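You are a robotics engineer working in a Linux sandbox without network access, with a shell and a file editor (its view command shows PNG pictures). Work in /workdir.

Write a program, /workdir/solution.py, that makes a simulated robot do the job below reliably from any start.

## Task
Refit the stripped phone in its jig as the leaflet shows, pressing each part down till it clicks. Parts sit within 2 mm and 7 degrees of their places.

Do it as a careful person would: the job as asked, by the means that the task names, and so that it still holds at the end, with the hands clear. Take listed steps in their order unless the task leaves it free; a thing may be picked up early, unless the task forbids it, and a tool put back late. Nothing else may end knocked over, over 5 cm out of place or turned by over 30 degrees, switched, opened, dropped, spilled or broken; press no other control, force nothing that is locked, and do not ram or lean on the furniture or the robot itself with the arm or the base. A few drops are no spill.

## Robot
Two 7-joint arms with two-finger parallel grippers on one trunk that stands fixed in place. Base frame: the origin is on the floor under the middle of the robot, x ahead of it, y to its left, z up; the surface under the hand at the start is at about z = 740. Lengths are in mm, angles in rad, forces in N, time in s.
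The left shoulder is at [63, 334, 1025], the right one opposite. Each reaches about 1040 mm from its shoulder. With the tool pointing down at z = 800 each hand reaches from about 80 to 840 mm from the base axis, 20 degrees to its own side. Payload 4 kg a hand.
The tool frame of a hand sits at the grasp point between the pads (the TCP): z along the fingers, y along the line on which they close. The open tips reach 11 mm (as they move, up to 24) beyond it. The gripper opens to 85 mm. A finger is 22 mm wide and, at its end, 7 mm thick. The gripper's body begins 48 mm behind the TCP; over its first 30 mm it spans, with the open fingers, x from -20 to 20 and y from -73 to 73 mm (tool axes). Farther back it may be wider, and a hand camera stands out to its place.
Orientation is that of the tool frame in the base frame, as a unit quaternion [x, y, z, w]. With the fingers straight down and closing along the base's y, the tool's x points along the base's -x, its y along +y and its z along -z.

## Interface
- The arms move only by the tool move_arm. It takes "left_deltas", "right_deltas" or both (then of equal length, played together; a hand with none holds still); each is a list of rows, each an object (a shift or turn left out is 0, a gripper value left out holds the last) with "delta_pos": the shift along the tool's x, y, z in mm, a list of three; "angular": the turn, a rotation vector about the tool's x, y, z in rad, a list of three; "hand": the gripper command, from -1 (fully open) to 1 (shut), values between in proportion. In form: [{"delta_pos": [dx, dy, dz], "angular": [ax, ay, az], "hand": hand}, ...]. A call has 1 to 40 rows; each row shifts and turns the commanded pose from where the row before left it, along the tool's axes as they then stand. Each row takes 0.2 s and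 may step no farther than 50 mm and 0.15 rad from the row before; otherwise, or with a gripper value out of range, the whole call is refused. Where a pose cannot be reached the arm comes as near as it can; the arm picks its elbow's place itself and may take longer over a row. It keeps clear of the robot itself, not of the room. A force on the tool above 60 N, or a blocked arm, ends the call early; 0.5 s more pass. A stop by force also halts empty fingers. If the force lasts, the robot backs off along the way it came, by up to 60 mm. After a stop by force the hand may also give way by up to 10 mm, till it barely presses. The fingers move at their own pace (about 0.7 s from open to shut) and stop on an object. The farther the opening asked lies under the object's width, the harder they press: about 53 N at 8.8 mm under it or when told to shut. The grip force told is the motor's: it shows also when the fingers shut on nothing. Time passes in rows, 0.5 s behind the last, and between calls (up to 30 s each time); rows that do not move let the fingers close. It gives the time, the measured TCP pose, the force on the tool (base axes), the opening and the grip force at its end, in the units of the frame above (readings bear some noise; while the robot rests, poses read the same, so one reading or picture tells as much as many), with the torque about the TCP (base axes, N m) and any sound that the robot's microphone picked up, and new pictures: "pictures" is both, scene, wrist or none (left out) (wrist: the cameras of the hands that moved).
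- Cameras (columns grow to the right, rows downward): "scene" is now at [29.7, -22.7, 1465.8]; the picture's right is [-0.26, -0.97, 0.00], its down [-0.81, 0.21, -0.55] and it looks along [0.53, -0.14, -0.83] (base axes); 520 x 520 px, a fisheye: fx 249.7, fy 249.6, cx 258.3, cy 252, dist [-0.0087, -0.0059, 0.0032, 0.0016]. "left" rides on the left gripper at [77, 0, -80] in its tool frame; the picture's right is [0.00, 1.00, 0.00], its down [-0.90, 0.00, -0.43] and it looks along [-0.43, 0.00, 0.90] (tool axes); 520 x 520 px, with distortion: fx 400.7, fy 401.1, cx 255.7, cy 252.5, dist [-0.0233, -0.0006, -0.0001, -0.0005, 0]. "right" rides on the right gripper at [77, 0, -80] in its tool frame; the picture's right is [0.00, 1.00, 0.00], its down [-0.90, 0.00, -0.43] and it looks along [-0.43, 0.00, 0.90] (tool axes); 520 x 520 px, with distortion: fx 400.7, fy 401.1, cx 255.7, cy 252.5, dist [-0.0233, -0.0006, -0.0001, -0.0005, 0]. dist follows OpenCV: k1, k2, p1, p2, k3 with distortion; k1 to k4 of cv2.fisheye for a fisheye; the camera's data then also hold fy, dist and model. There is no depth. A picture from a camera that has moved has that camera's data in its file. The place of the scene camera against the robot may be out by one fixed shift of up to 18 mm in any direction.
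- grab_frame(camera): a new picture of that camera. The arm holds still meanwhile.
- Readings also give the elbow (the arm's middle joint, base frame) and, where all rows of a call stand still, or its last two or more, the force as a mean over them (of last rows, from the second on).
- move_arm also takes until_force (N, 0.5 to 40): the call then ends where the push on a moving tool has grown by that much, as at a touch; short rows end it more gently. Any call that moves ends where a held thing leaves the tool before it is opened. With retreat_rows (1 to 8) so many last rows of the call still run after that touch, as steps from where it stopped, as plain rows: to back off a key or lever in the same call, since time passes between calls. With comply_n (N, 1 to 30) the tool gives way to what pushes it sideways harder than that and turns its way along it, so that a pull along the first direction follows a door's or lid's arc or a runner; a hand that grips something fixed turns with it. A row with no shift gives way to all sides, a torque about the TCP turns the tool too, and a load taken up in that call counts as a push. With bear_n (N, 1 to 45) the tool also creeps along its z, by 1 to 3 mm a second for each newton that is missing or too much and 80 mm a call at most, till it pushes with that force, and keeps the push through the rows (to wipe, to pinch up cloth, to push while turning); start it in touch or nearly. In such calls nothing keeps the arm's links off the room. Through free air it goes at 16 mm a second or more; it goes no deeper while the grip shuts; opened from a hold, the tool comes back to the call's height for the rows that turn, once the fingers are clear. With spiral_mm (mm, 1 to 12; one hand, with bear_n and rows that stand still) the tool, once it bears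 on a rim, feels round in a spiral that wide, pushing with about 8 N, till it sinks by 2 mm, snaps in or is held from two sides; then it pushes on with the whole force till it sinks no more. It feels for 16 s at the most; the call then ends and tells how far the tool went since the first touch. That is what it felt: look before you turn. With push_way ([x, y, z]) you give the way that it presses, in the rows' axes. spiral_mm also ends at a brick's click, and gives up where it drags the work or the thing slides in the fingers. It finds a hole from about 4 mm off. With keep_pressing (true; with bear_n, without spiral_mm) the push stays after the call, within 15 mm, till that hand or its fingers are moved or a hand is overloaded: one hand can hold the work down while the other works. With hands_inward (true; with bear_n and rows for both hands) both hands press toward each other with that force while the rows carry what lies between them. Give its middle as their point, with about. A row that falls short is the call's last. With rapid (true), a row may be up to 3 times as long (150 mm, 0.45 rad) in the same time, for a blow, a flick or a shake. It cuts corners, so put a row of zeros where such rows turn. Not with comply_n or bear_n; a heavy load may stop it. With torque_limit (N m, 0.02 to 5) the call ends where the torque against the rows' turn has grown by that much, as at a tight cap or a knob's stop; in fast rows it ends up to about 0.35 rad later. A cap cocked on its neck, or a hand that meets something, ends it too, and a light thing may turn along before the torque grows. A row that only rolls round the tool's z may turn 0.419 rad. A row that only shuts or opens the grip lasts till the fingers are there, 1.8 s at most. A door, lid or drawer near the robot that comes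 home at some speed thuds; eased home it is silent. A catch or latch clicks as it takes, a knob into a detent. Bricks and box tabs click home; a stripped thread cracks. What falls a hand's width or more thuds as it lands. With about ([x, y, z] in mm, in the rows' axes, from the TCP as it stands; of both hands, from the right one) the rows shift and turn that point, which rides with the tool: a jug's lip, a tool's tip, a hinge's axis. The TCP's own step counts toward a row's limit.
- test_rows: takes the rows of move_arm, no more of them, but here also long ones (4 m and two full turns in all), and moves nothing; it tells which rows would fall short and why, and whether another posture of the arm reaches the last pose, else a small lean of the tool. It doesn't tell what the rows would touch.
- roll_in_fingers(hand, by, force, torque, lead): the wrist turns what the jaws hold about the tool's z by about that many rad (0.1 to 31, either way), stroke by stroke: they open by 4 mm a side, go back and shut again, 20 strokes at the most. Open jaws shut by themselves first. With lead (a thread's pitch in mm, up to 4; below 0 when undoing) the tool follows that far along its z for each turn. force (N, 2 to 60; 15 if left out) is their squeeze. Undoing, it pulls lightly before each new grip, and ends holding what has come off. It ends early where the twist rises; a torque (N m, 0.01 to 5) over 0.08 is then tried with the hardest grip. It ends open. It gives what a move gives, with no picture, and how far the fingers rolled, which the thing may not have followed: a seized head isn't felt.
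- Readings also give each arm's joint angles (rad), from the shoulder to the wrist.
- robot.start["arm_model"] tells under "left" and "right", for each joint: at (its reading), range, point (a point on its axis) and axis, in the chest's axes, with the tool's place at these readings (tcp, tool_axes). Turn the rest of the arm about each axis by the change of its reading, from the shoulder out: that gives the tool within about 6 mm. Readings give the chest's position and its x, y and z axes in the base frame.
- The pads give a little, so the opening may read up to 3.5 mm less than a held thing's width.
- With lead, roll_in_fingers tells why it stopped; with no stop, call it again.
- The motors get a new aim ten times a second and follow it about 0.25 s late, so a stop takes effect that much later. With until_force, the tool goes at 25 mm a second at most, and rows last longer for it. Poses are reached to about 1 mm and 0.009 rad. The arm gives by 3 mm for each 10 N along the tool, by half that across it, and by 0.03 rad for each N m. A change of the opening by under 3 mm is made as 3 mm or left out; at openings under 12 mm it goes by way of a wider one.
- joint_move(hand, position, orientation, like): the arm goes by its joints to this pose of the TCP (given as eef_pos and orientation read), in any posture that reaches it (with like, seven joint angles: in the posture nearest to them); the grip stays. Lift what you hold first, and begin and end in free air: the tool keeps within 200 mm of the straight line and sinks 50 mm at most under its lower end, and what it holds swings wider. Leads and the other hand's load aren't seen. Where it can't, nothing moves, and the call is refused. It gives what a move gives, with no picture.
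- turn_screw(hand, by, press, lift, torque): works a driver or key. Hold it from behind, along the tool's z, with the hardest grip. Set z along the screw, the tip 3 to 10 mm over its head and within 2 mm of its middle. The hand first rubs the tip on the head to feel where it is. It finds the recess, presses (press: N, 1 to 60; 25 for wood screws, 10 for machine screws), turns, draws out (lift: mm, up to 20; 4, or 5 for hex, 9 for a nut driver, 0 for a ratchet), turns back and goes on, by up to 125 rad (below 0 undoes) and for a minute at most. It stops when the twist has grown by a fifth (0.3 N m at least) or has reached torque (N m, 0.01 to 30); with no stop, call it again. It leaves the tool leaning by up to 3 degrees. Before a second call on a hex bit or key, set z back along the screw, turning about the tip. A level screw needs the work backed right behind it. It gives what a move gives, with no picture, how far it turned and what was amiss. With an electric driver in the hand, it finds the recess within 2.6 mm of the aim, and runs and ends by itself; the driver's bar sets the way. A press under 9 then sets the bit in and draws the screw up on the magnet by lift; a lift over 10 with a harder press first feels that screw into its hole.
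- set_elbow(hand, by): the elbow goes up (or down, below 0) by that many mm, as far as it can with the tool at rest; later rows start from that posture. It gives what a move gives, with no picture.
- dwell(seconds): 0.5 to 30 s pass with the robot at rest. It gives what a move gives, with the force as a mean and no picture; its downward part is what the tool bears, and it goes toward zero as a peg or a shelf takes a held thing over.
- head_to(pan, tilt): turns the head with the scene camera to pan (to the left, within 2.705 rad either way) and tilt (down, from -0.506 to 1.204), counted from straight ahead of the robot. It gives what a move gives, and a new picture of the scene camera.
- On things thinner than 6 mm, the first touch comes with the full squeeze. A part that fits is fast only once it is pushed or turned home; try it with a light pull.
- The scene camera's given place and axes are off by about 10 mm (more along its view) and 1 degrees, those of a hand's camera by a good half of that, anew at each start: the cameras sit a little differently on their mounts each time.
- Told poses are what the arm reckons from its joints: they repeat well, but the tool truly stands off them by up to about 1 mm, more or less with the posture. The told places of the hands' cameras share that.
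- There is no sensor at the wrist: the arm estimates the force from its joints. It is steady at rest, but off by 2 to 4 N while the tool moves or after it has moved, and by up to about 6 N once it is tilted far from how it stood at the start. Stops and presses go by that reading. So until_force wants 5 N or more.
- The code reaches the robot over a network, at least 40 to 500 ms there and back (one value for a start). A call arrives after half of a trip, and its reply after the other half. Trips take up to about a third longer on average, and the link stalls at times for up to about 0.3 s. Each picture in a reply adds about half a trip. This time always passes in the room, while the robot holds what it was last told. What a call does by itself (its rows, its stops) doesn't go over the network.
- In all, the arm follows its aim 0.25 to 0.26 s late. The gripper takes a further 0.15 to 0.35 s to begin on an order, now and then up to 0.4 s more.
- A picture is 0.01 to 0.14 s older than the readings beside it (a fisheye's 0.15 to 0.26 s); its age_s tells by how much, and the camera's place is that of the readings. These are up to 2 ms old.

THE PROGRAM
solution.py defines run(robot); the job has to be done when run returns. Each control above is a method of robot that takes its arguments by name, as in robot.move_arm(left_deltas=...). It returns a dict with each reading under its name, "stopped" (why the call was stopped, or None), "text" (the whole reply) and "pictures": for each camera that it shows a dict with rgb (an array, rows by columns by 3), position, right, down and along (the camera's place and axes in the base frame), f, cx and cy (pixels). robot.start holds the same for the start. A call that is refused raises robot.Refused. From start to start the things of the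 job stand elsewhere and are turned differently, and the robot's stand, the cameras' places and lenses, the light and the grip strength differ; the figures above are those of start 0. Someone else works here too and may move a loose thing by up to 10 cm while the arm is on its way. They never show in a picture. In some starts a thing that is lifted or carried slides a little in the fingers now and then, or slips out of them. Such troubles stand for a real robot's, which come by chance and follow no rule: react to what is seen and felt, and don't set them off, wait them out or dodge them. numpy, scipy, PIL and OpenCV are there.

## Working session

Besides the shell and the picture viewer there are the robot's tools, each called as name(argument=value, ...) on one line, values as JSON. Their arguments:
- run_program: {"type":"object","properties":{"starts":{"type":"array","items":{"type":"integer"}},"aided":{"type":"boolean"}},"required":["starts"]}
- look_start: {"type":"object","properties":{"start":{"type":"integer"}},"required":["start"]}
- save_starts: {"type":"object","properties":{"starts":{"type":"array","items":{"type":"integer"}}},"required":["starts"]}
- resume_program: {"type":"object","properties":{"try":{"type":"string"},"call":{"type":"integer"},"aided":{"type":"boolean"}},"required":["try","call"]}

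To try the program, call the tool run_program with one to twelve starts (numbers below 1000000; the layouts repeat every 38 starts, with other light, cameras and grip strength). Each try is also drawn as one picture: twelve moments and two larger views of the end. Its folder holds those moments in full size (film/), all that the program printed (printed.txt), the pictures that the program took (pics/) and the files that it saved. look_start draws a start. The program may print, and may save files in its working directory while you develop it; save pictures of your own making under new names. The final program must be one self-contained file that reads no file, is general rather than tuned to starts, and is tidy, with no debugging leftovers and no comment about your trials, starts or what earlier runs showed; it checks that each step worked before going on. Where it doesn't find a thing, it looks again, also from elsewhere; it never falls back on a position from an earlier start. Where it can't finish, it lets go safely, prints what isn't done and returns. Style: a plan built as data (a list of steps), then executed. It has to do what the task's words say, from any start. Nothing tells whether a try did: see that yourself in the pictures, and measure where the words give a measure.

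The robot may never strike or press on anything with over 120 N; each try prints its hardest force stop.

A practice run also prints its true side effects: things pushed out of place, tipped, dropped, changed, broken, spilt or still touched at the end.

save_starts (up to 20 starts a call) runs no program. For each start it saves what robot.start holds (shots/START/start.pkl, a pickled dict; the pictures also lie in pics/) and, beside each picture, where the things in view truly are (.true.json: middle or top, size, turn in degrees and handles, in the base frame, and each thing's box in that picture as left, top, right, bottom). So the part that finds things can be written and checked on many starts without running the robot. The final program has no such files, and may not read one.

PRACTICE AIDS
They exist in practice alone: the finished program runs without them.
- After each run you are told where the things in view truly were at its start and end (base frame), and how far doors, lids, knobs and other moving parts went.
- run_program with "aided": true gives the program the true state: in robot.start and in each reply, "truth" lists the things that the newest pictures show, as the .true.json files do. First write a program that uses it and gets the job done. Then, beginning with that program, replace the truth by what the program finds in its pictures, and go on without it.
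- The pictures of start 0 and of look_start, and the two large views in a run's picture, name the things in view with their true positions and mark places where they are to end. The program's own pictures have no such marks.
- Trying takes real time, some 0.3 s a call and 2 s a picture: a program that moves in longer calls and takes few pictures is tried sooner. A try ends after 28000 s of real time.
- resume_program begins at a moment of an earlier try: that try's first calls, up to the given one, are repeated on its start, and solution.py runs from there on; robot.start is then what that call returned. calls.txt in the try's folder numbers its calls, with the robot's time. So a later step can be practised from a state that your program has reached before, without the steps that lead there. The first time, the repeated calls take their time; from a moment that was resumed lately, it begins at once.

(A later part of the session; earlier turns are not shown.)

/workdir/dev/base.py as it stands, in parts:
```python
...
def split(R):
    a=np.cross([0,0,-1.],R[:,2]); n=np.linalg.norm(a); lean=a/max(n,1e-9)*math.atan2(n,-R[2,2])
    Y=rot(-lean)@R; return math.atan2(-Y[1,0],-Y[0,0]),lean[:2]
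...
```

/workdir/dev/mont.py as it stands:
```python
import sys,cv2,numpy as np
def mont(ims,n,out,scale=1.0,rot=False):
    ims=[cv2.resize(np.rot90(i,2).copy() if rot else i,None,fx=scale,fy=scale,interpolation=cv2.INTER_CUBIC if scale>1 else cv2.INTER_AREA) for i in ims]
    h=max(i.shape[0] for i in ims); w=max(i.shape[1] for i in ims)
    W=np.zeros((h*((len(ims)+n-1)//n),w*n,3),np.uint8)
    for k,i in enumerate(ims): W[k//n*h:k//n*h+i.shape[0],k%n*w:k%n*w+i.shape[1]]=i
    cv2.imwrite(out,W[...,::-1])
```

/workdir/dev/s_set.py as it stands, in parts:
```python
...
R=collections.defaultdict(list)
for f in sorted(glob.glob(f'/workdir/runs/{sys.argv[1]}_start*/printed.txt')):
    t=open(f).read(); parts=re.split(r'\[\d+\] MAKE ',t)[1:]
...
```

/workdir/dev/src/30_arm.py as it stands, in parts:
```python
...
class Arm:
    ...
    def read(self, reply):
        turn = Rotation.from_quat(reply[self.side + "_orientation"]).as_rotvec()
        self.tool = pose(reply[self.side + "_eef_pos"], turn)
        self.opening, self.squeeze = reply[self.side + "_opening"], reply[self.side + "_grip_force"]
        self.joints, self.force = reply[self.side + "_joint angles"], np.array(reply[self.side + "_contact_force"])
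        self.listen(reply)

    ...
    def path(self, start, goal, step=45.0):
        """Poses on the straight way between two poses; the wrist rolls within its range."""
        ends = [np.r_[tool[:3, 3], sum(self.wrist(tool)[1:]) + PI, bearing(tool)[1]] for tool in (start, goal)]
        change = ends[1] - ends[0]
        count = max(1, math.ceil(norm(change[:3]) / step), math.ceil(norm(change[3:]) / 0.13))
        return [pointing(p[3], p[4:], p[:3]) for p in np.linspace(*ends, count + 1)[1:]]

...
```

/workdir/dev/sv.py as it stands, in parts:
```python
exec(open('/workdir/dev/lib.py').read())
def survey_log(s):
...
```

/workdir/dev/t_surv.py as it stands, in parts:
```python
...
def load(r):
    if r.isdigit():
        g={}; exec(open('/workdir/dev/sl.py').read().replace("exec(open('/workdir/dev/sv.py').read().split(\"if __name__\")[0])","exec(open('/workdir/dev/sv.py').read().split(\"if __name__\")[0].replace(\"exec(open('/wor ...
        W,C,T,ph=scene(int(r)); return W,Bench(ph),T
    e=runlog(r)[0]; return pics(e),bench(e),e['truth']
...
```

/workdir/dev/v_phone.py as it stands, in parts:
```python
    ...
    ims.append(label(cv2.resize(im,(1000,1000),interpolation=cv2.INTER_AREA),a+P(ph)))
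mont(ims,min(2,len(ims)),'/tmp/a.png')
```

run_program(starts=[304,305,306,307,308,309,310,311,312,313,314,315])

```text
start 304: the program ran to its end; ended at 1079 s after 611 calls; force stops 0; side effects: none; picture: runs/039_start304/film.png
truly, at the start (base frame, mm): large camera middle [640.0, 230.0, 755.0], turned -65.0 degrees; small camera middle [591.0, 257.0, 748.0], turned -170.0 degrees; earpiece middle [480.0, 76.0, 742.0], turned 31.0 degrees; camera clamp middle [542.0, 301.0, 755.0], turned -65.0 degrees; main board middle [621.0, 345.0, 747.0], turned -11.0 degrees; plug guard middle [524.0, -41.0, 743.0], turned -156.0 degrees; buzzer motor middle [501.0, 38.0, 742.0], turned 1.0 degrees; charging board middle [548.0, -161.0, 747.0], turned -88.0 degrees; speaker box middle [445.0, -259.0, 755.0], turned -78.0 degrees; flat battery pack middle [497.0, -151.0, 754.0], turned -78.0 degrees; ribbon link middle [569.0, -166.0, 754.0], turned -78.0 degrees; grey module board middle [565.0, 262.0, 746.0], turned -65.0 degrees; beige module board middle [486.0, -184.0, 746.0], turned -78.0 degrees; stripped phone middle [626.0, 45.0, 762.0], turned -90.0 degrees
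truly, at the end (base frame, mm): large camera middle [648.0, 105.0, 764.0], turned -90.0 degrees; small camera middle [648.0, 88.0, 763.0], turned 180.0 degrees; earpiece middle [613.0, 116.0, 763.0], turned 89.0 degrees; camera clamp middle [648.0, 97.0, 765.0], turned -90.0 degrees; main board middle [611.0, 90.0, 762.0], turned -90.0 degrees; plug guard middle [607.0, 79.0, 764.0], turned -89.0 degrees; buzzer motor middle [629.0, -15.0, 763.0], turned 90.0 degrees; charging board middle [607.0, -15.0, 762.0], turned -90.0 degrees; speaker box middle [648.0, -15.0, 763.0], turned -89.0 degrees; flat battery pack middle [626.0, 36.0, 763.0], turned -89.0 degrees; ribbon link middle [607.0, 35.0, 764.0], turned -90.0 degrees; beige module board middle [486.0, -184.0, 746.0], turned -78.0 degrees; grey module board middle [565.0, 262.0, 746.0], turned -65.0 degrees; stripped phone middle [626.0, 45.0, 762.0], turned -90.0 degrees
small camera: clicked home
large camera: clicked home
buzzer: clicked home
earpiece: clicked home
main board: clicked home
camera clamp: clicked home
speaker: clicked home
charging board: clicked home
battery: clicked home
ribbon: clicked home
plug guard: clicked home

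start 305: the program ran to its end; ended at 927 s after 554 calls; force stops 0; side effects: none; picture: runs/039_start305/film.png
truly, at the start (base frame, mm): large camera middle [666.0, 231.0, 755.0], turned -90.0 degrees; small camera middle [627.0, 152.0, 750.0], turned -147.0 degrees; earpiece middle [710.0, 5.0, 742.0], turned -98.0 degrees; camera clamp middle [606.0, 336.0, 755.0], turned -90.0 degrees; main board middle [509.0, 431.0, 742.0], turned -124.0 degrees; plug guard middle [630.0, 456.0, 743.0], turned 146.0 degrees; buzzer motor middle [699.0, 170.0, 742.0], turned -164.0 degrees; charging board middle [443.0, -101.0, 745.0], turned 91.0 degrees; speaker box middle [479.0, -273.0, 755.0], turned -93.0 degrees; flat battery pack middle [556.0, -181.0, 754.0], turned -93.0 degrees; ribbon link middle [622.0, -214.0, 754.0], turned -93.0 degrees; beige module board middle [537.0, -211.0, 746.0], turned -93.0 degrees; grey module board middle [611.0, 291.0, 746.0], turned -90.0 degrees; stripped phone middle [626.0, 45.0, 762.0], turned -90.0 degrees
truly, at the end (base frame, mm): large camera middle [648.0, 105.0, 764.0], turned -90.0 degrees; small camera middle [648.0, 88.0, 763.0], turned -180.0 degrees; earpiece middle [613.0, 116.0, 763.0], turned -91.0 degrees; camera clamp middle [648.0, 97.0, 765.0], turned -90.0 degrees; main board middle [611.0, 91.0, 762.0], turned -90.0 degrees; plug guard middle [607.0, 79.0, 764.0], turned 89.0 degrees; buzzer motor middle [629.0, -15.0, 763.0], turned -90.0 degrees; charging board middle [607.0, -15.0, 762.0], turned -89.0 degrees; speaker box middle [648.0, -15.0, 763.0], turned -90.0 degrees; flat battery pack middle [626.0, 36.0, 763.0], turned -90.0 degrees; ribbon link middle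 [607.0, 35.0, 764.0], turned -90.0 degrees; beige module board middle [537.0, -211.0, 746.0], turned -93.0 degrees; grey module board middle [611.0, 291.0, 746.0], turned -90.0 degrees; stripped phone middle [626.0, 45.0, 762.0], turned -90.0 degrees
small camera: clicked home
large camera: clicked home
buzzer: clicked home
earpiece: clicked home
main board: clicked home
camera clamp: clicked home
speaker: clicked home
charging board: clicked home
battery: clicked home
ribbon: clicked home
plug guard: clicked home

start 306: the program ran to its end; ended at 1073 s after 634 calls; force stops 0; side effects: none; picture: runs/039_start306/film.png
truly, at the start (base frame, mm): large camera middle [661.0, 224.0, 755.0], turned -92.0 degrees; small camera middle [566.0, 284.0, 748.0], turned 72.0 degrees; earpiece middle [670.0, 287.0, 754.0], turned 76.0 degrees; camera clamp middle [605.0, 331.0, 755.0], turned -92.0 degrees; main board middle [428.0, 146.0, 742.0], turned 104.0 degrees; plug guard middle [615.0, 152.0, 743.0], turned -100.0 degrees; buzzer motor middle [743.0, -107.0, 742.0], turned 73.0 degrees; charging board middle [385.0, -181.0, 742.0], turned -33.0 degrees; speaker box middle [471.0, -270.0, 755.0], turned -123.0 degrees; flat battery pack middle [584.0, -230.0, 754.0], turned -123.0 degrees; ribbon link middle [624.0, -292.0, 754.0], turned -123.0 degrees; grey module board middle [608.0, 286.0, 746.0], turned -92.0 degrees; stripped phone middle [626.0, -5.0, 762.0], turned -90.0 degrees; beige module board middle [552.0, -245.0, 746.0], turned -123.0 degrees
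truly, at the end (base frame, mm): large camera middle [648.0, 55.0, 764.0], turned -90.0 degrees; small camera middle [648.0, 38.0, 763.0], turned 90.0 degrees; earpiece middle [613.0, 66.0, 763.0], turned 90.0 degrees; camera clamp middle [648.0, 47.0, 765.0], turned -90.0 degrees; main board middle [611.0, 41.0, 762.0], turned -90.0 degrees; plug guard middle [607.0, 29.0, 764.0], turned -91.0 degrees; buzzer motor middle [629.0, -65.0, 763.0], turned 90.0 degrees; charging board middle [607.0, -65.0, 762.0], turned -88.0 degrees; speaker box middle [648.0, -65.0, 763.0], turned -90.0 degrees; flat battery pack middle [626.0, -14.0, 763.0], turned -90.0 degrees; ribbon link middle [607.0, -15.0, 764.0], turned -90.0 degrees; beige module board middle [552.0, -245.0, 746.0], turned -123.0 degrees; grey module board middle [611.0, 301.0, 746.0], turned -89.0 degrees; stripped phone middle [626.0, -5.0, 762.0], turned -90.0 degrees
small camera: clicked home
large camera: clicked home
buzzer: clicked home
earpiece: clicked home
main board: clicked home
camera clamp: clicked home
speaker: clicked home
charging board: clicked home
battery: clicked home
ribbon: clicked home
plug guard: clicked home

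start 307: the program ran to its end; ended at 3212 s after 1413 calls; force stops 0; side effects: none; picture: runs/039_start307/film.png
truly, at the start (base frame, mm): main board middle [437.0, 254.0, 742.0], turned -52.0 degrees; plug guard middle [873.0, 341.0, 743.0], turned -114.0 degrees; buzzer motor middle [462.0, -60.0, 742.0], turned -17.0 degrees; speaker box middle [601.0, -317.0, 755.0], turned -74.0 degrees; flat battery pack middle [645.0, -205.0, 754.0], turned -74.0 degrees; ribbon link middle [718.0, -216.0, 754.0], turned -74.0 degrees; beige module board middle [636.0, -239.0, 746.0], turned -74.0 degrees; stripped phone middle [676.0, -5.0, 762.0], turned -90.0 degrees
truly, at the end (base frame, mm): large camera middle [698.0, 55.0, 764.0], turned -93.0 degrees; small camera middle [698.0, 38.0, 763.0], turned -180.0 degrees; earpiece middle [663.0, 66.0, 763.0], turned 91.0 degrees; camera clamp middle [698.0, 47.0, 765.0], turned -90.0 degrees; main board middle [661.0, 41.0, 762.0], turned -90.0 degrees; plug guard middle [657.0, 29.0, 764.0], turned -86.0 degrees; buzzer motor middle [679.0, -65.0, 763.0], turned -90.0 degrees; charging board middle [657.0, -65.0, 762.0], turned -89.0 degrees; speaker box middle [697.0, -65.0, 763.0], turned -90.0 degrees; flat battery pack middle [676.0, -14.0, 763.0], turned -90.0 degrees; ribbon link middle [657.0, -15.0, 764.0], turned -90.0 degrees; beige module board middle [636.0, -239.0, 746.0], turned -74.0 degrees; grey module board middle [672.0, 278.0, 746.0], turned -86.0 degrees
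small camera: clicked home
large camera: clicked home
buzzer: clicked home
earpiece: the part is not in the fingers
earpiece: the part is not in the fingers
earpiece: clicked home
main board: it does not click
main board: it does not click
main board: the part is not in the fingers
main board: the part is not in the fingers
main board: it does not click
main board: the part is not in the fingers
main board: it does not click
main board: clicked home
camera clamp: clicked home
speaker: clicked home
charging board: the part is not in the fingers
charging board: the part is not in the fingers
charging board: the part is not in the fingers
charging board: clicked home
battery: clicked home
ribbon: clicked home
plug guard: clicked home

start 308: the program ran to its end; ended at 2609 s after 1187 calls; force stops 0; side effects: none; picture: runs/039_start308/film.png
truly, at the start (base frame, mm): large camera middle [704.0, 279.0, 755.0], turned -84.0 degrees; small camera middle [763.0, 78.0, 743.0], turned -178.0 degrees; earpiece middle [594.0, 51.0, 742.0], turned 130.0 degrees; camera clamp middle [633.0, 377.0, 755.0], turned -84.0 degrees; main board middle [535.0, -38.0, 742.0], turned -142.0 degrees; plug guard middle [889.0, 329.0, 743.0], turned -155.0 degrees; buzzer motor middle [724.0, 188.0, 742.0], turned -56.0 degrees; charging board middle [599.0, -131.0, 747.0], turned 129.0 degrees; speaker box middle [570.0, -307.0, 755.0], turned -73.0 degrees; flat battery pack middle [613.0, -195.0, 754.0], turned -73.0 degrees; ribbon link middle [685.0, -205.0, 754.0], turned -73.0 degrees; beige module board middle [604.0, -229.0, 746.0], turned -73.0 degrees; grey module board middle [643.0, 333.0, 746.0], turned -84.0 degrees; stripped phone middle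 [676.0, 45.0, 762.0], turned -90.0 degrees
truly, at the end (base frame, mm): large camera middle [698.0, 105.0, 764.0], turned -91.0 degrees; small camera middle [698.0, 88.0, 763.0], turned 90.0 degrees; earpiece middle [663.0, 116.0, 763.0], turned 89.0 degrees; camera clamp middle [698.0, 98.0, 765.0], turned -91.0 degrees; main board middle [661.0, 91.0, 762.0], turned -90.0 degrees; plug guard middle [657.0, 79.0, 764.0], turned 89.0 degrees; buzzer motor middle [679.0, -15.0, 763.0], turned -90.0 degrees; charging board middle [657.0, -15.0, 762.0], turned -90.0 degrees; flat battery pack middle [676.0, 36.0, 763.0], turned -90.0 degrees; ribbon link middle [657.0, 35.0, 764.0], turned -90.0 degrees; beige module board middle [593.0, -229.0, 746.0], turned -73.0 degrees; grey module board middle [643.0, 333.0, 746.0], turned -84.0 degrees; stripped phone middle [676.0, 45.0, 762.0], turned -90.0 degrees
small camera: clicked home
large camera: clicked home
buzzer: clicked home
earpiece: clicked home
main board: clicked home
camera clamp: clicked home
speaker: clicked home
charging board: the right arm: stopped in row 3 (right hand): the held thing left the tool; the commanded pose is now the measured one
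charging board: clicked home
battery: the part is not in the fingers
battery: the right arm: stopped in row 25 (right hand): the arm was blocked (upper arm on something outside); the commanded pose is now the measured one
battery: the left arm: stopped in row 4 (left hand): the held thing left the tool; the commanded pose is now the measured one
battery: clicked home
ribbon: the part is not in the fingers
ribbon: there is no free way
ribbon: clicked home
plug guard: clicked home

start 309: the program ran to its end; ended at 945 s after 574 calls; force stops 0; side effects: none; picture: runs/039_start309/film.png
truly, at the start (base frame, mm): large camera middle [713.0, 185.0, 755.0], turned -88.0 degrees; small camera middle [506.0, -8.0, 743.0], turned 6.0 degrees; earpiece middle [645.0, 385.0, 742.0], turned -169.0 degrees; camera clamp middle [649.0, 287.0, 755.0], turned -88.0 degrees; main board middle [826.0, 236.0, 742.0], turned -20.0 degrees; plug guard middle [474.0, -37.0, 743.0], turned -3.0 degrees; buzzer motor middle [638.0, 114.0, 742.0], turned -10.0 degrees; charging board middle [464.0, -314.0, 746.0], turned 175.0 degrees; speaker box middle [521.0, -334.0, 755.0], turned -85.0 degrees; flat battery pack middle [586.0, -233.0, 754.0], turned -85.0 degrees; ribbon link middle [655.0, -257.0, 754.0], turned -85.0 degrees; beige module board middle [571.0, -264.0, 746.0], turned -85.0 degrees; grey module board middle [656.0, 243.0, 746.0], turned -88.0 degrees; stripped phone middle [676.0, -5.0, 762.0], turned -90.0 degrees
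truly, at the end (base frame, mm): large camera middle [698.0, 55.0, 764.0], turned -90.0 degrees; small camera middle [698.0, 38.0, 763.0], turned 0.0 degrees; earpiece middle [663.0, 66.0, 763.0], turned -90.0 degrees; camera clamp middle [698.0, 48.0, 765.0], turned -90.0 degrees; main board middle [661.0, 41.0, 762.0], turned -90.0 degrees; plug guard middle [657.0, 29.0, 764.0], turned -90.0 degrees; buzzer motor middle [679.0, -65.0, 763.0], turned 90.0 degrees; charging board middle [657.0, -65.0, 762.0], turned -92.0 degrees; speaker box middle [698.0, -65.0, 763.0], turned -90.0 degrees; flat battery pack middle [676.0, -14.0, 763.0], turned -90.0 degrees; ribbon link middle [657.0, -15.0, 764.0], turned -89.0 degrees; beige module board middle [571.0, -264.0, 746.0], turned -85.0 degrees; grey module board middle [656.0, 243.0, 746.0], turned -88.0 degrees
small camera: clicked home
large camera: clicked home
buzzer: clicked home
earpiece: clicked home
main board: clicked home
camera clamp: clicked home
speaker: clicked home
charging board: clicked home
battery: clicked home
ribbon: clicked home
plug guard: clicked home

start 310: the program ran to its end; ended at 1101 s after 557 calls; force stops 0; side effects: none; picture: runs/039_start310/film.png
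truly, at the start (base frame, mm): large camera middle [689.0, 91.0, 755.0], turned -93.0 degrees; small camera middle [599.0, 218.0, 748.0], turned -178.0 degrees; earpiece middle [664.0, 288.0, 742.0], turned 70.0 degrees; camera clamp middle [634.0, 198.0, 755.0], turned -93.0 degrees; main board middle [495.0, 131.0, 742.0], turned -23.0 degrees; plug guard middle [488.0, -107.0, 743.0], turned -160.0 degrees; buzzer motor middle [740.0, -86.0, 742.0], turned 56.0 degrees; charging board middle [619.0, -306.0, 747.0], turned -132.0 degrees; speaker box middle [473.0, -351.0, 755.0], turned -101.0 degrees; flat battery pack middle [563.0, -272.0, 754.0], turned -101.0 degrees; ribbon link middle [623.0, -314.0, 754.0], turned -101.0 degrees; beige module board middle [540.0, -298.0, 746.0], turned -101.0 degrees; stripped phone middle [626.0, -55.0, 762.0], turned -90.0 degrees; grey module board middle [637.0, 153.0, 746.0], turned -93.0 degrees
truly, at the end (base frame, mm): large camera middle [648.0, 5.0, 764.0], turned -91.0 degrees; small camera middle [648.0, -12.0, 763.0], turned 180.0 degrees; earpiece middle [613.0, 16.0, 763.0], turned 88.0 degrees; camera clamp middle [648.0, -2.0, 765.0], turned -90.0 degrees; main board middle [611.0, -9.0, 762.0], turned -90.0 degrees; flat battery pack middle [626.0, -64.0, 763.0], turned -90.0 degrees; ribbon link middle [607.0, -64.0, 764.0], turned -90.0 degrees; beige module board middle [540.0, -298.0, 746.0], turned -101.0 degrees; grey module board middle [637.0, 153.0, 746.0], turned -93.0 degrees; stripped phone middle [626.0, -55.0, 762.0], turned -90.0 degrees
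small camera: clicked home
large camera: clicked home
buzzer: clicked home
earpiece: clicked home
main board: clicked home
camera clamp: clicked home
speaker: clicked home
charging board: clicked home
battery: clicked home
ribbon: clicked home
plug guard: clicked home

start 311: the program ran to its end; ended at 928 s after 536 calls; force stops 0; side effects: none; picture: runs/039_start311/film.png
truly, at the start (base frame, mm): large camera middle [671.0, 180.0, 755.0], turned -90.0 degrees; small camera middle [721.0, 132.0, 743.0], turned -2.0 degrees; earpiece middle [510.0, 306.0, 742.0], turned 8.0 degrees; camera clamp middle [611.0, 285.0, 755.0], turned -90.0 degrees; main board middle [476.0, 32.0, 742.0], turned -61.0 degrees; plug guard middle [718.0, 37.0, 743.0], turned 145.0 degrees; buzzer motor middle [714.0, -87.0, 742.0], turned 169.0 degrees; charging board middle [867.0, -256.0, 742.0], turned -55.0 degrees; speaker box middle [506.0, -321.0, 755.0], turned -121.0 degrees; flat battery pack middle [618.0, -278.0, 754.0], turned -121.0 degrees; ribbon link middle [659.0, -338.0, 754.0], turned -121.0 degrees; beige module board middle [587.0, -294.0, 746.0], turned -121.0 degrees; grey module board middle [616.0, 240.0, 746.0], turned -90.0 degrees; stripped phone middle [626.0, -5.0, 762.0], turned -90.0 degrees
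truly, at the end (base frame, mm): large camera middle [648.0, 55.0, 764.0], turned -90.0 degrees; small camera middle [648.0, 38.0, 763.0], turned 0.0 degrees; earpiece middle [613.0, 66.0, 763.0], turned 90.0 degrees; camera clamp middle [648.0, 48.0, 765.0], turned -90.0 degrees; main board middle [611.0, 41.0, 762.0], turned -90.0 degrees; plug guard middle [607.0, 29.0, 764.0], turned 90.0 degrees; charging board middle [607.0, -65.0, 762.0], turned -90.0 degrees; speaker box middle [648.0, -65.0, 763.0], turned -89.0 degrees; flat battery pack middle [626.0, -14.0, 763.0], turned -90.0 degrees; ribbon link middle [607.0, -15.0, 764.0], turned -90.0 degrees; beige module board middle [587.0, -294.0, 746.0], turned -121.0 degrees; grey module board middle [616.0, 240.0, 746.0], turned -90.0 degrees; stripped phone middle [626.0, -5.0, 762.0], turned -90.0 degrees
small camera: clicked home
large camera: clicked home
buzzer: clicked home
earpiece: clicked home
main board: clicked home
camera clamp: clicked home
speaker: clicked home
charging board: clicked home
battery: clicked home
ribbon: clicked home
plug guard: clicked home

start 312: the program ran to its end; ended at 829 s after 504 calls; force stops 0; side effects: none; picture: runs/039_start312/film.png
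truly, at the start (base frame, mm): large camera middle [587.0, 195.0, 755.0], turned -103.0 degrees; small camera middle [590.0, 453.0, 743.0], turned 88.0 degrees; earpiece middle [635.0, 287.0, 747.0], turned -68.0 degrees; camera clamp middle [552.0, 311.0, 755.0], turned -103.0 degrees; main board middle [713.0, 121.0, 742.0], turned 134.0 degrees; plug guard middle [532.0, -12.0, 743.0], turned -17.0 degrees; buzzer motor middle [711.0, -36.0, 742.0], turned 62.0 degrees; charging board middle [624.0, -155.0, 747.0], turned 74.0 degrees; speaker box middle [514.0, -287.0, 755.0], turned -86.0 degrees; flat battery pack middle [580.0, -187.0, 754.0], turned -86.0 degrees; ribbon link middle [649.0, -212.0, 754.0], turned -86.0 degrees; grey module board middle [547.0, 266.0, 746.0], turned -103.0 degrees; beige module board middle [564.0, -218.0, 746.0], turned -86.0 degrees; stripped phone middle [626.0, 45.0, 762.0], turned -90.0 degrees; refit leaflet middle [878.0, 117.0, 873.0], turned -86.0 degrees
truly, at the end (base frame, mm): large camera middle [648.0, 105.0, 764.0], turned -90.0 degrees; small camera middle [648.0, 88.0, 763.0], turned 90.0 degrees; earpiece middle [613.0, 116.0, 763.0], turned -89.0 degrees; camera clamp middle [648.0, 97.0, 765.0], turned -90.0 degrees; main board middle [611.0, 91.0, 762.0], turned -90.0 degrees; plug guard middle [607.0, 79.0, 764.0], turned -90.0 degrees; buzzer motor middle [629.0, -15.0, 763.0], turned 90.0 degrees; flat battery pack middle [626.0, 36.0, 763.0], turned -90.0 degrees; ribbon link middle [607.0, 35.0, 764.0], turned -90.0 degrees; grey module board middle [547.0, 266.0, 746.0], turned -103.0 degrees; beige module board middle [564.0, -218.0, 746.0], turned -86.0 degrees; stripped phone middle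 [626.0, 45.0, 762.0], turned -90.0 degrees
small camera: clicked home
large camera: clicked home
buzzer: clicked home
earpiece: clicked home
main board: clicked home
camera clamp: clicked home
speaker: clicked home
charging board: clicked home
battery: clicked home
ribbon: clicked home
plug guard: clicked home

start 313: the program ran to its end; ended at 960 s after 525 calls; force stops 0; side effects: none; picture: runs/039_start313/film.png
truly, at the start (base frame, mm): large camera middle [796.0, 285.0, 755.0], turned -70.0 degrees; small camera middle [445.0, 27.0, 743.0], turned 7.0 degrees; earpiece middle [533.0, -2.0, 742.0], turned 23.0 degrees; camera clamp middle [704.0, 364.0, 755.0], turned -70.0 degrees; main board middle [522.0, 389.0, 742.0], turned 8.0 degrees; plug guard middle [555.0, 191.0, 743.0], turned 135.0 degrees; buzzer motor middle [773.0, -16.0, 742.0], turned -151.0 degrees; charging board middle [702.0, -91.0, 747.0], turned 79.0 degrees; speaker box middle [621.0, -275.0, 755.0], turned -64.0 degrees; flat battery pack middle [644.0, -158.0, 754.0], turned -64.0 degrees; ribbon link middle [717.0, -155.0, 754.0], turned -64.0 degrees; beige module board middle [641.0, -193.0, 746.0], turned -64.0 degrees; stripped phone middle [626.0, 45.0, 762.0], turned -90.0 degrees; grey module board middle [724.0, 323.0, 746.0], turned -70.0 degrees; refit leaflet middle [907.0, -46.0, 873.0], turned -93.0 degrees
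truly, at the end (base frame, mm): large camera middle [648.0, 105.0, 764.0], turned -2.0 degrees; small camera middle [648.0, 88.0, 763.0], turned 0.0 degrees; earpiece middle [613.0, 116.0, 763.0], turned 90.0 degrees; camera clamp middle [648.0, 98.0, 765.0], turned -91.0 degrees; main board middle [611.0, 91.0, 762.0], turned -90.0 degrees; plug guard middle [607.0, 79.0, 764.0], turned 90.0 degrees; buzzer motor middle [629.0, -15.0, 763.0], turned -90.0 degrees; charging board middle [607.0, -15.0, 762.0], turned -91.0 degrees; speaker box middle [648.0, -15.0, 763.0], turned -90.0 degrees; flat battery pack middle [626.0, 36.0, 763.0], turned -90.0 degrees; ribbon link middle [607.0, 35.0, 764.0], turned -90.0 degrees; beige module board middle [641.0, -193.0, 746.0], turned -64.0 degrees; grey module board middle [724.0, 323.0, 746.0], turned -70.0 degrees; stripped phone middle [626.0, 45.0, 762.0], turned -90.0 degrees
small camera: clicked home
large camera: clicked home
buzzer: clicked home
earpiece: clicked home
main board: clicked home
camera clamp: clicked home
speaker: clicked home
charging board: clicked home
battery: clicked home
ribbon: clicked home
plug guard: clicked home

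start 314: the program ran to its end; ended at 837 s after 507 calls; force stops 0; side effects: none; picture: runs/039_start314/film.png
truly, at the start (base frame, mm): large camera middle [594.0, 186.0, 755.0], turned -91.0 degrees; small camera middle [722.0, 147.0, 743.0], turned 116.0 degrees; earpiece middle [561.0, 347.0, 742.0], turned 82.0 degrees; camera clamp middle [537.0, 293.0, 755.0], turned -91.0 degrees; main board middle [467.0, 233.0, 747.0], turned 119.0 degrees; plug guard middle [439.0, 31.0, 743.0], turned -80.0 degrees; buzzer motor middle [406.0, -199.0, 742.0], turned -74.0 degrees; charging board middle [514.0, -39.0, 742.0], turned 78.0 degrees; speaker box middle [607.0, -301.0, 755.0], turned -87.0 degrees; flat battery pack middle [675.0, -202.0, 754.0], turned -87.0 degrees; ribbon link middle [744.0, -228.0, 754.0], turned -87.0 degrees; grey module board middle [541.0, 248.0, 746.0], turned -91.0 degrees; beige module board middle [659.0, -233.0, 746.0], turned -87.0 degrees; stripped phone middle [626.0, -5.0, 762.0], turned -90.0 degrees
truly, at the end (base frame, mm): large camera middle [648.0, 55.0, 764.0], turned -90.0 degrees; small camera middle [648.0, 38.0, 763.0], turned 91.0 degrees; earpiece middle [613.0, 66.0, 763.0], turned 92.0 degrees; camera clamp middle [648.0, 48.0, 765.0], turned -90.0 degrees; main board middle [611.0, 41.0, 762.0], turned -90.0 degrees; buzzer motor middle [629.0, -65.0, 763.0], turned -90.0 degrees; charging board middle [607.0, -65.0, 763.0], turned -90.0 degrees; flat battery pack middle [626.0, -14.0, 763.0], turned -90.0 degrees; ribbon link middle [607.0, -15.0, 764.0], turned -90.0 degrees; grey module board middle [541.0, 248.0, 746.0], turned -91.0 degrees; beige module board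 middle [659.0, -233.0, 746.0], turned -87.0 degrees; stripped phone middle [626.0, -5.0, 762.0], turned -90.0 degrees
small camera: clicked home
large camera: clicked home
buzzer: clicked home
earpiece: clicked home
main board: clicked home
camera clamp: clicked home
speaker: clicked home
charging board: clicked home
battery: clicked home
ribbon: clicked home
plug guard: clicked home

start 315: the program ran to its end; ended at 906 s after 527 calls; force stops 0; side effects: none; picture: runs/039_start315/film.png
truly, at the start (base frame, mm): large camera middle [570.0, 142.0, 755.0], turned -113.0 degrees; small camera middle [505.0, 30.0, 743.0], turned -5.0 degrees; earpiece middle [494.0, 218.0, 747.0], turned 38.0 degrees; camera clamp middle [556.0, 262.0, 755.0], turned -113.0 degrees; main board middle [474.0, -20.0, 742.0], turned -129.0 degrees; plug guard middle [490.0, 160.0, 748.0], turned -131.0 degrees; buzzer motor middle [709.0, 15.0, 742.0], turned 51.0 degrees; charging board middle [707.0, -156.0, 742.0], turned -31.0 degrees; speaker box middle [612.0, -394.0, 755.0], turned -89.0 degrees; flat battery pack middle [683.0, -297.0, 754.0], turned -89.0 degrees; ribbon link middle [751.0, -326.0, 754.0], turned -89.0 degrees; beige module board middle [666.0, -327.0, 746.0], turned -89.0 degrees; stripped phone middle [626.0, -55.0, 762.0], turned -90.0 degrees; grey module board middle [543.0, 219.0, 746.0], turned -113.0 degrees
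truly, at the end (base frame, mm): large camera middle [648.0, 5.0, 764.0], turned -90.0 degrees; small camera middle [648.0, -12.0, 763.0], turned 0.0 degrees; earpiece middle [613.0, 16.0, 763.0], turned 90.0 degrees; camera clamp middle [648.0, -3.0, 765.0], turned -90.0 degrees; main board middle [611.0, -9.0, 762.0], turned -90.0 degrees; plug guard middle [607.0, -21.0, 764.0], turned -90.0 degrees; buzzer motor middle [629.0, -115.0, 763.0], turned 89.0 degrees; charging board middle [607.0, -115.0, 762.0], turned -88.0 degrees; speaker box middle [648.0, -115.0, 763.0], turned -90.0 degrees; flat battery pack middle [626.0, -64.0, 763.0], turned -90.0 degrees; ribbon link middle [607.0, -65.0, 764.0], turned -90.0 degrees; grey module board middle [543.0, 219.0, 746.0], turned -113.0 degrees; beige module board middle [666.0, -327.0, 746.0], turned -89.0 degrees; stripped phone middle [626.0, -55.0, 762.0], turned -90.0 degrees
small camera: clicked home
large camera: clicked home
buzzer: clicked home
earpiece: clicked home
main board: clicked home
camera clamp: clicked home
speaker: clicked home
charging board: clicked home
battery: clicked home
ribbon: clicked home
plug guard: clicked home
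```

```bash
cd /workdir; ls runs/039_start308 runs/039_start308/film; ls runs/039_start308/pics | tail -4; ls runs/039_start308/pics | wc -l
```

```text
runs/039_start308:
calls.txt
film
film.png
pics
printed.txt
solution.py

runs/039_start308/film:
00_0s.png
01_54s.png
02_132s.png
03_235s.png
04_363s.png
05_560s.png
06_831s.png
07_1038s.png
08_1306s.png
09_1732s.png
10_2148s.png
11_2609s.png
981_left.json
981_left.png
983_left.json
983_left.png
538
```

View /workdir/runs/039_start308/film.png

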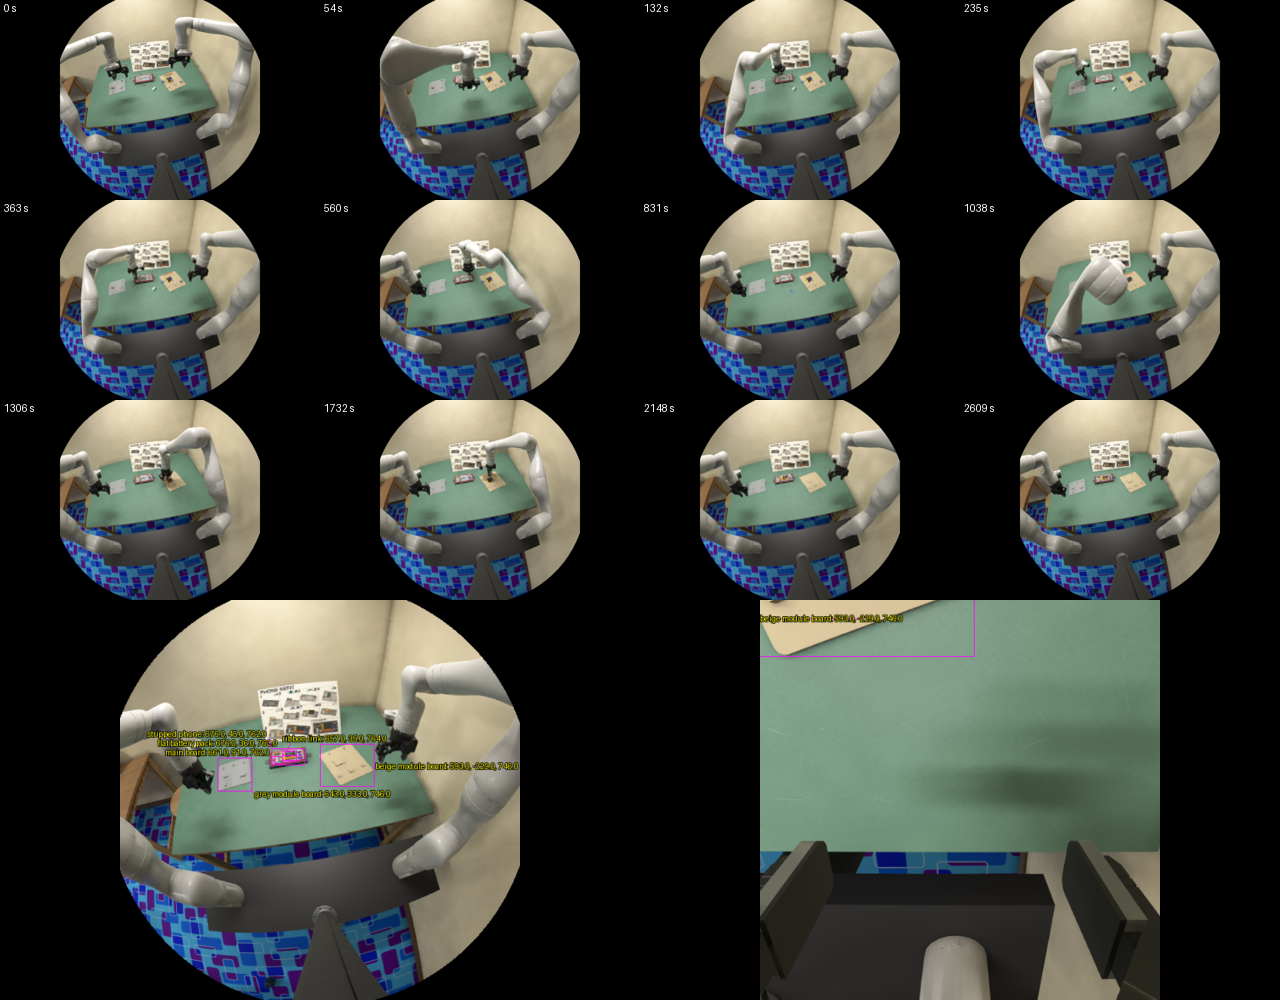

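```bash
cd /workdir; cat > dev/v_end.py <<'E'
# v_end.py RUN: last close picture of each start, rectified onto the phone
exec(open('/workdir/dev/lib.py').read())
import json,re,os
ims=[]
for d in sorted(glob.glob(f'/workdir/runs/{sys.argv[1]}_start*')):
    fs=sorted(glob.glob(d+'/pics/*.png'),key=lambda f:int(os.path.basename(f).split('_')[0]))
    im=cv2.imread(fs[-2])[...,::-1]; im=cv2.resize(im[90:480,:],(426,320),interpolation=cv2.INTER_AREA).copy()
    cv2.putText(im,d[-3:],(2,14),0,.5,(255,255,0)); ims.append(im)
mont(ims,3,'/tmp/a.png')
E
python3 dev/v_end.py 039; cat runs/039_start308/pics/981_left.json | head -c 600; echo; awk '{t=$2; if (NR>1 && t-p>9) print p, $0; p=t}' runs/039_start308/calls.txt | awk '$1>1000 && $1<1900' | cut -c1-80 | head -50
```

```text
{"position": [665.1, 107.5, 872.6], "right": [0.9925, 0.0304, -0.1187], "down": [0.0878, -0.853, 0.5145], "along": [-0.0855, -0.521, -0.8493], "f": 400.7, "cx": 255.7, "cy": 252.5, "fy": 401.1, "dist": [-0.0233, -0.0006, -0.0001, -0.0005, 0], "model": "radial", "age_s": 0.104}
1132.8 602 1164.2 s move_arm
1170.2 608 1182.4 s move_arm
1188.0 615 1203.6 s move_arm
1225.5 628 1240.5 s move_arm
1245.0 634 1259.6 s move_arm
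1284.5 649 1300.8 s move_arm
1306.2 655 1320.5 s move_arm
1332.2 662 1342.3 s move_arm
1348.0 668 1364.5 s move_arm
1366.3 672 1390.2 s move_arm
1404.0 681 1418.7 s move_arm
1423.2 687 1441.5 s move_arm
1450.1 694 1462.0 s move_arm
1466.9 700 1483.2 s move_arm
1485.1 704 1506.0 s move_arm
1514.9 711 1530.3 s move_arm
1534.7 717 1556.0 s move_arm
1564.4 724 1580.6 s move_arm
1585.1 730 1595.2 s move_arm
1602.7 733 1616.6 s move_arm
1626.6 741 1644.6 s move_arm
1646.4 745 1662.2 s move_arm
1672.8 752 1684.3 s move_arm
1692.6 760 1708.1 s move_arm
1710.2 764 1724.3 s move_arm
1739.9 772 1750.0 s move_arm
1758.5 780 1773.8 s move_arm
1779.5 787 1794.8 s move_arm
```

View /tmp/a.png

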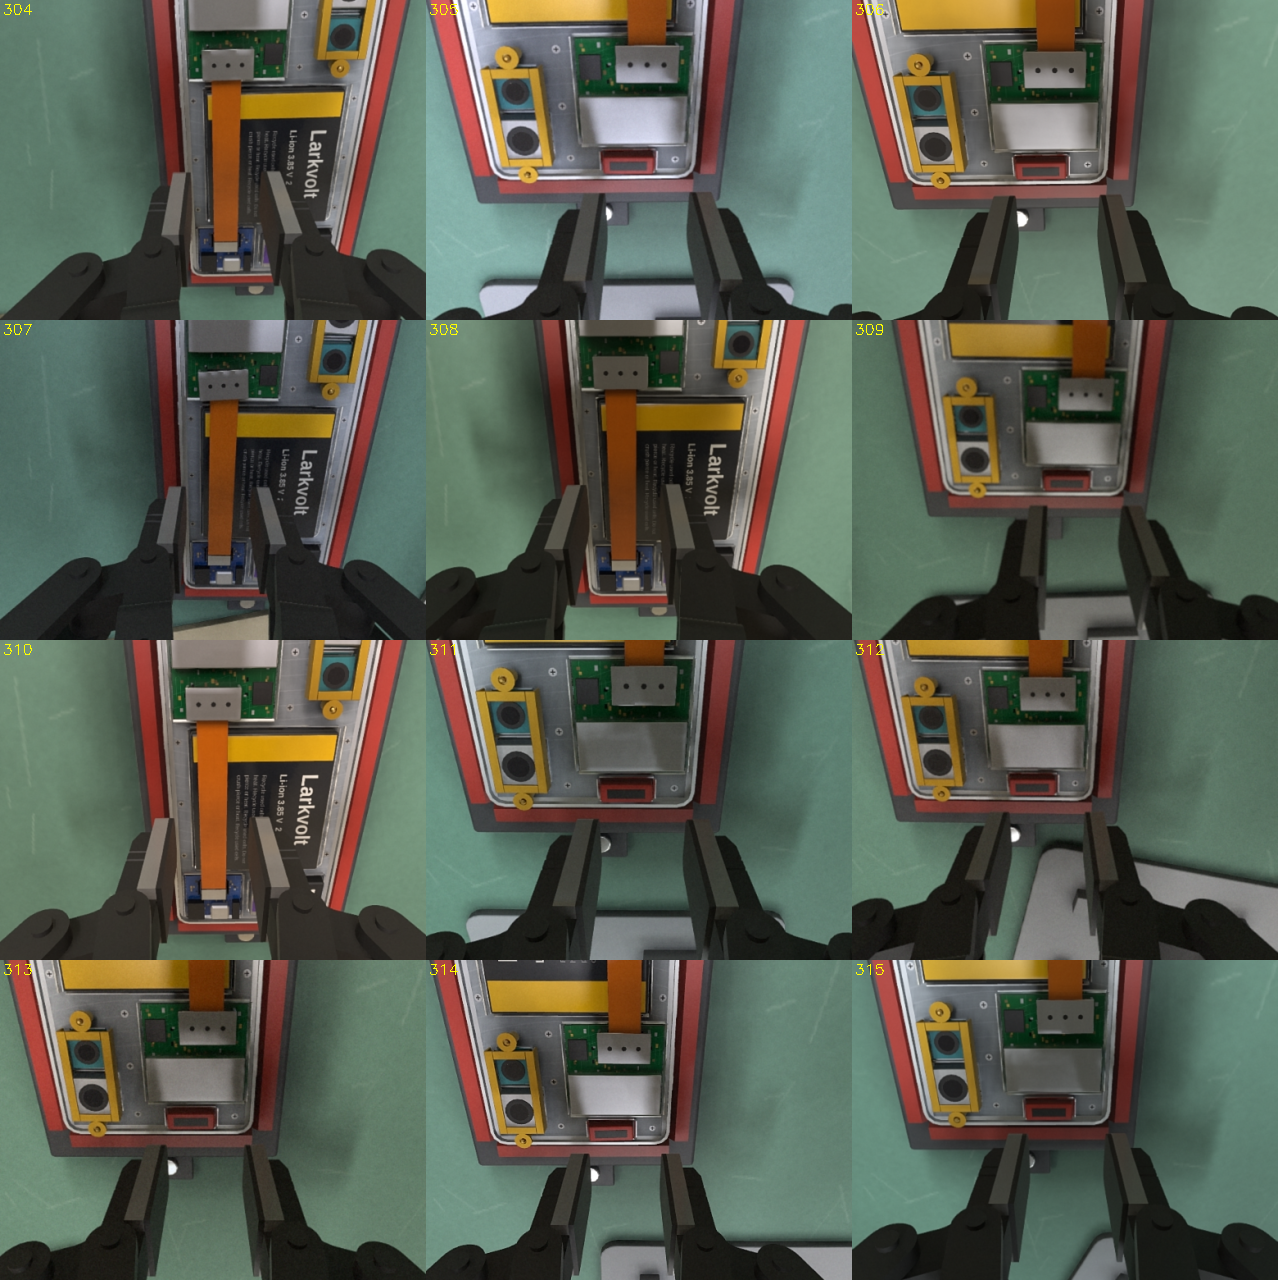

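```bash
cd /workdir; cat > dev/v_seq.py <<'E'
# v_seq.py RUNDIR FROM TO [every]: the pictures that a try took between two calls
exec(open('/workdir/dev/lib.py').read())
import json,os
d='/workdir/runs/'+sys.argv[1]; a,b=int(sys.argv[2]),int(sys.argv[3]); k=int(sys.argv[4]) if len(sys.argv)>4 else 1
fs=sorted(glob.glob(d+'/pics/*.png'),key=lambda f:int(os.path.basename(f).split('_')[0])); fs=[f for f in fs if a<=int(os.path.basename(f).split('_')[0])<=b][k-1::k]
ims=[]
for f in fs[:30]:
    j=json.load(open(f[:-3]+'json')); im=cv2.imread(f)[...,::-1]; im=cv2.resize(im[110:450,90:430],(224,224),interpolation=cv2.INTER_AREA).copy()
    cv2.putText(im,os.path.basename(f)[:-4]+' %.0f,%.0f'%tuple(j['position'][:2]),(2,12),0,.42,(255,255,0)); ims.append(im)
print(len(fs)); mont(ims,6,'/tmp/a.png')
E
python3 dev/v_seq.py 039_start308 598 900 2
```

```text
33
```

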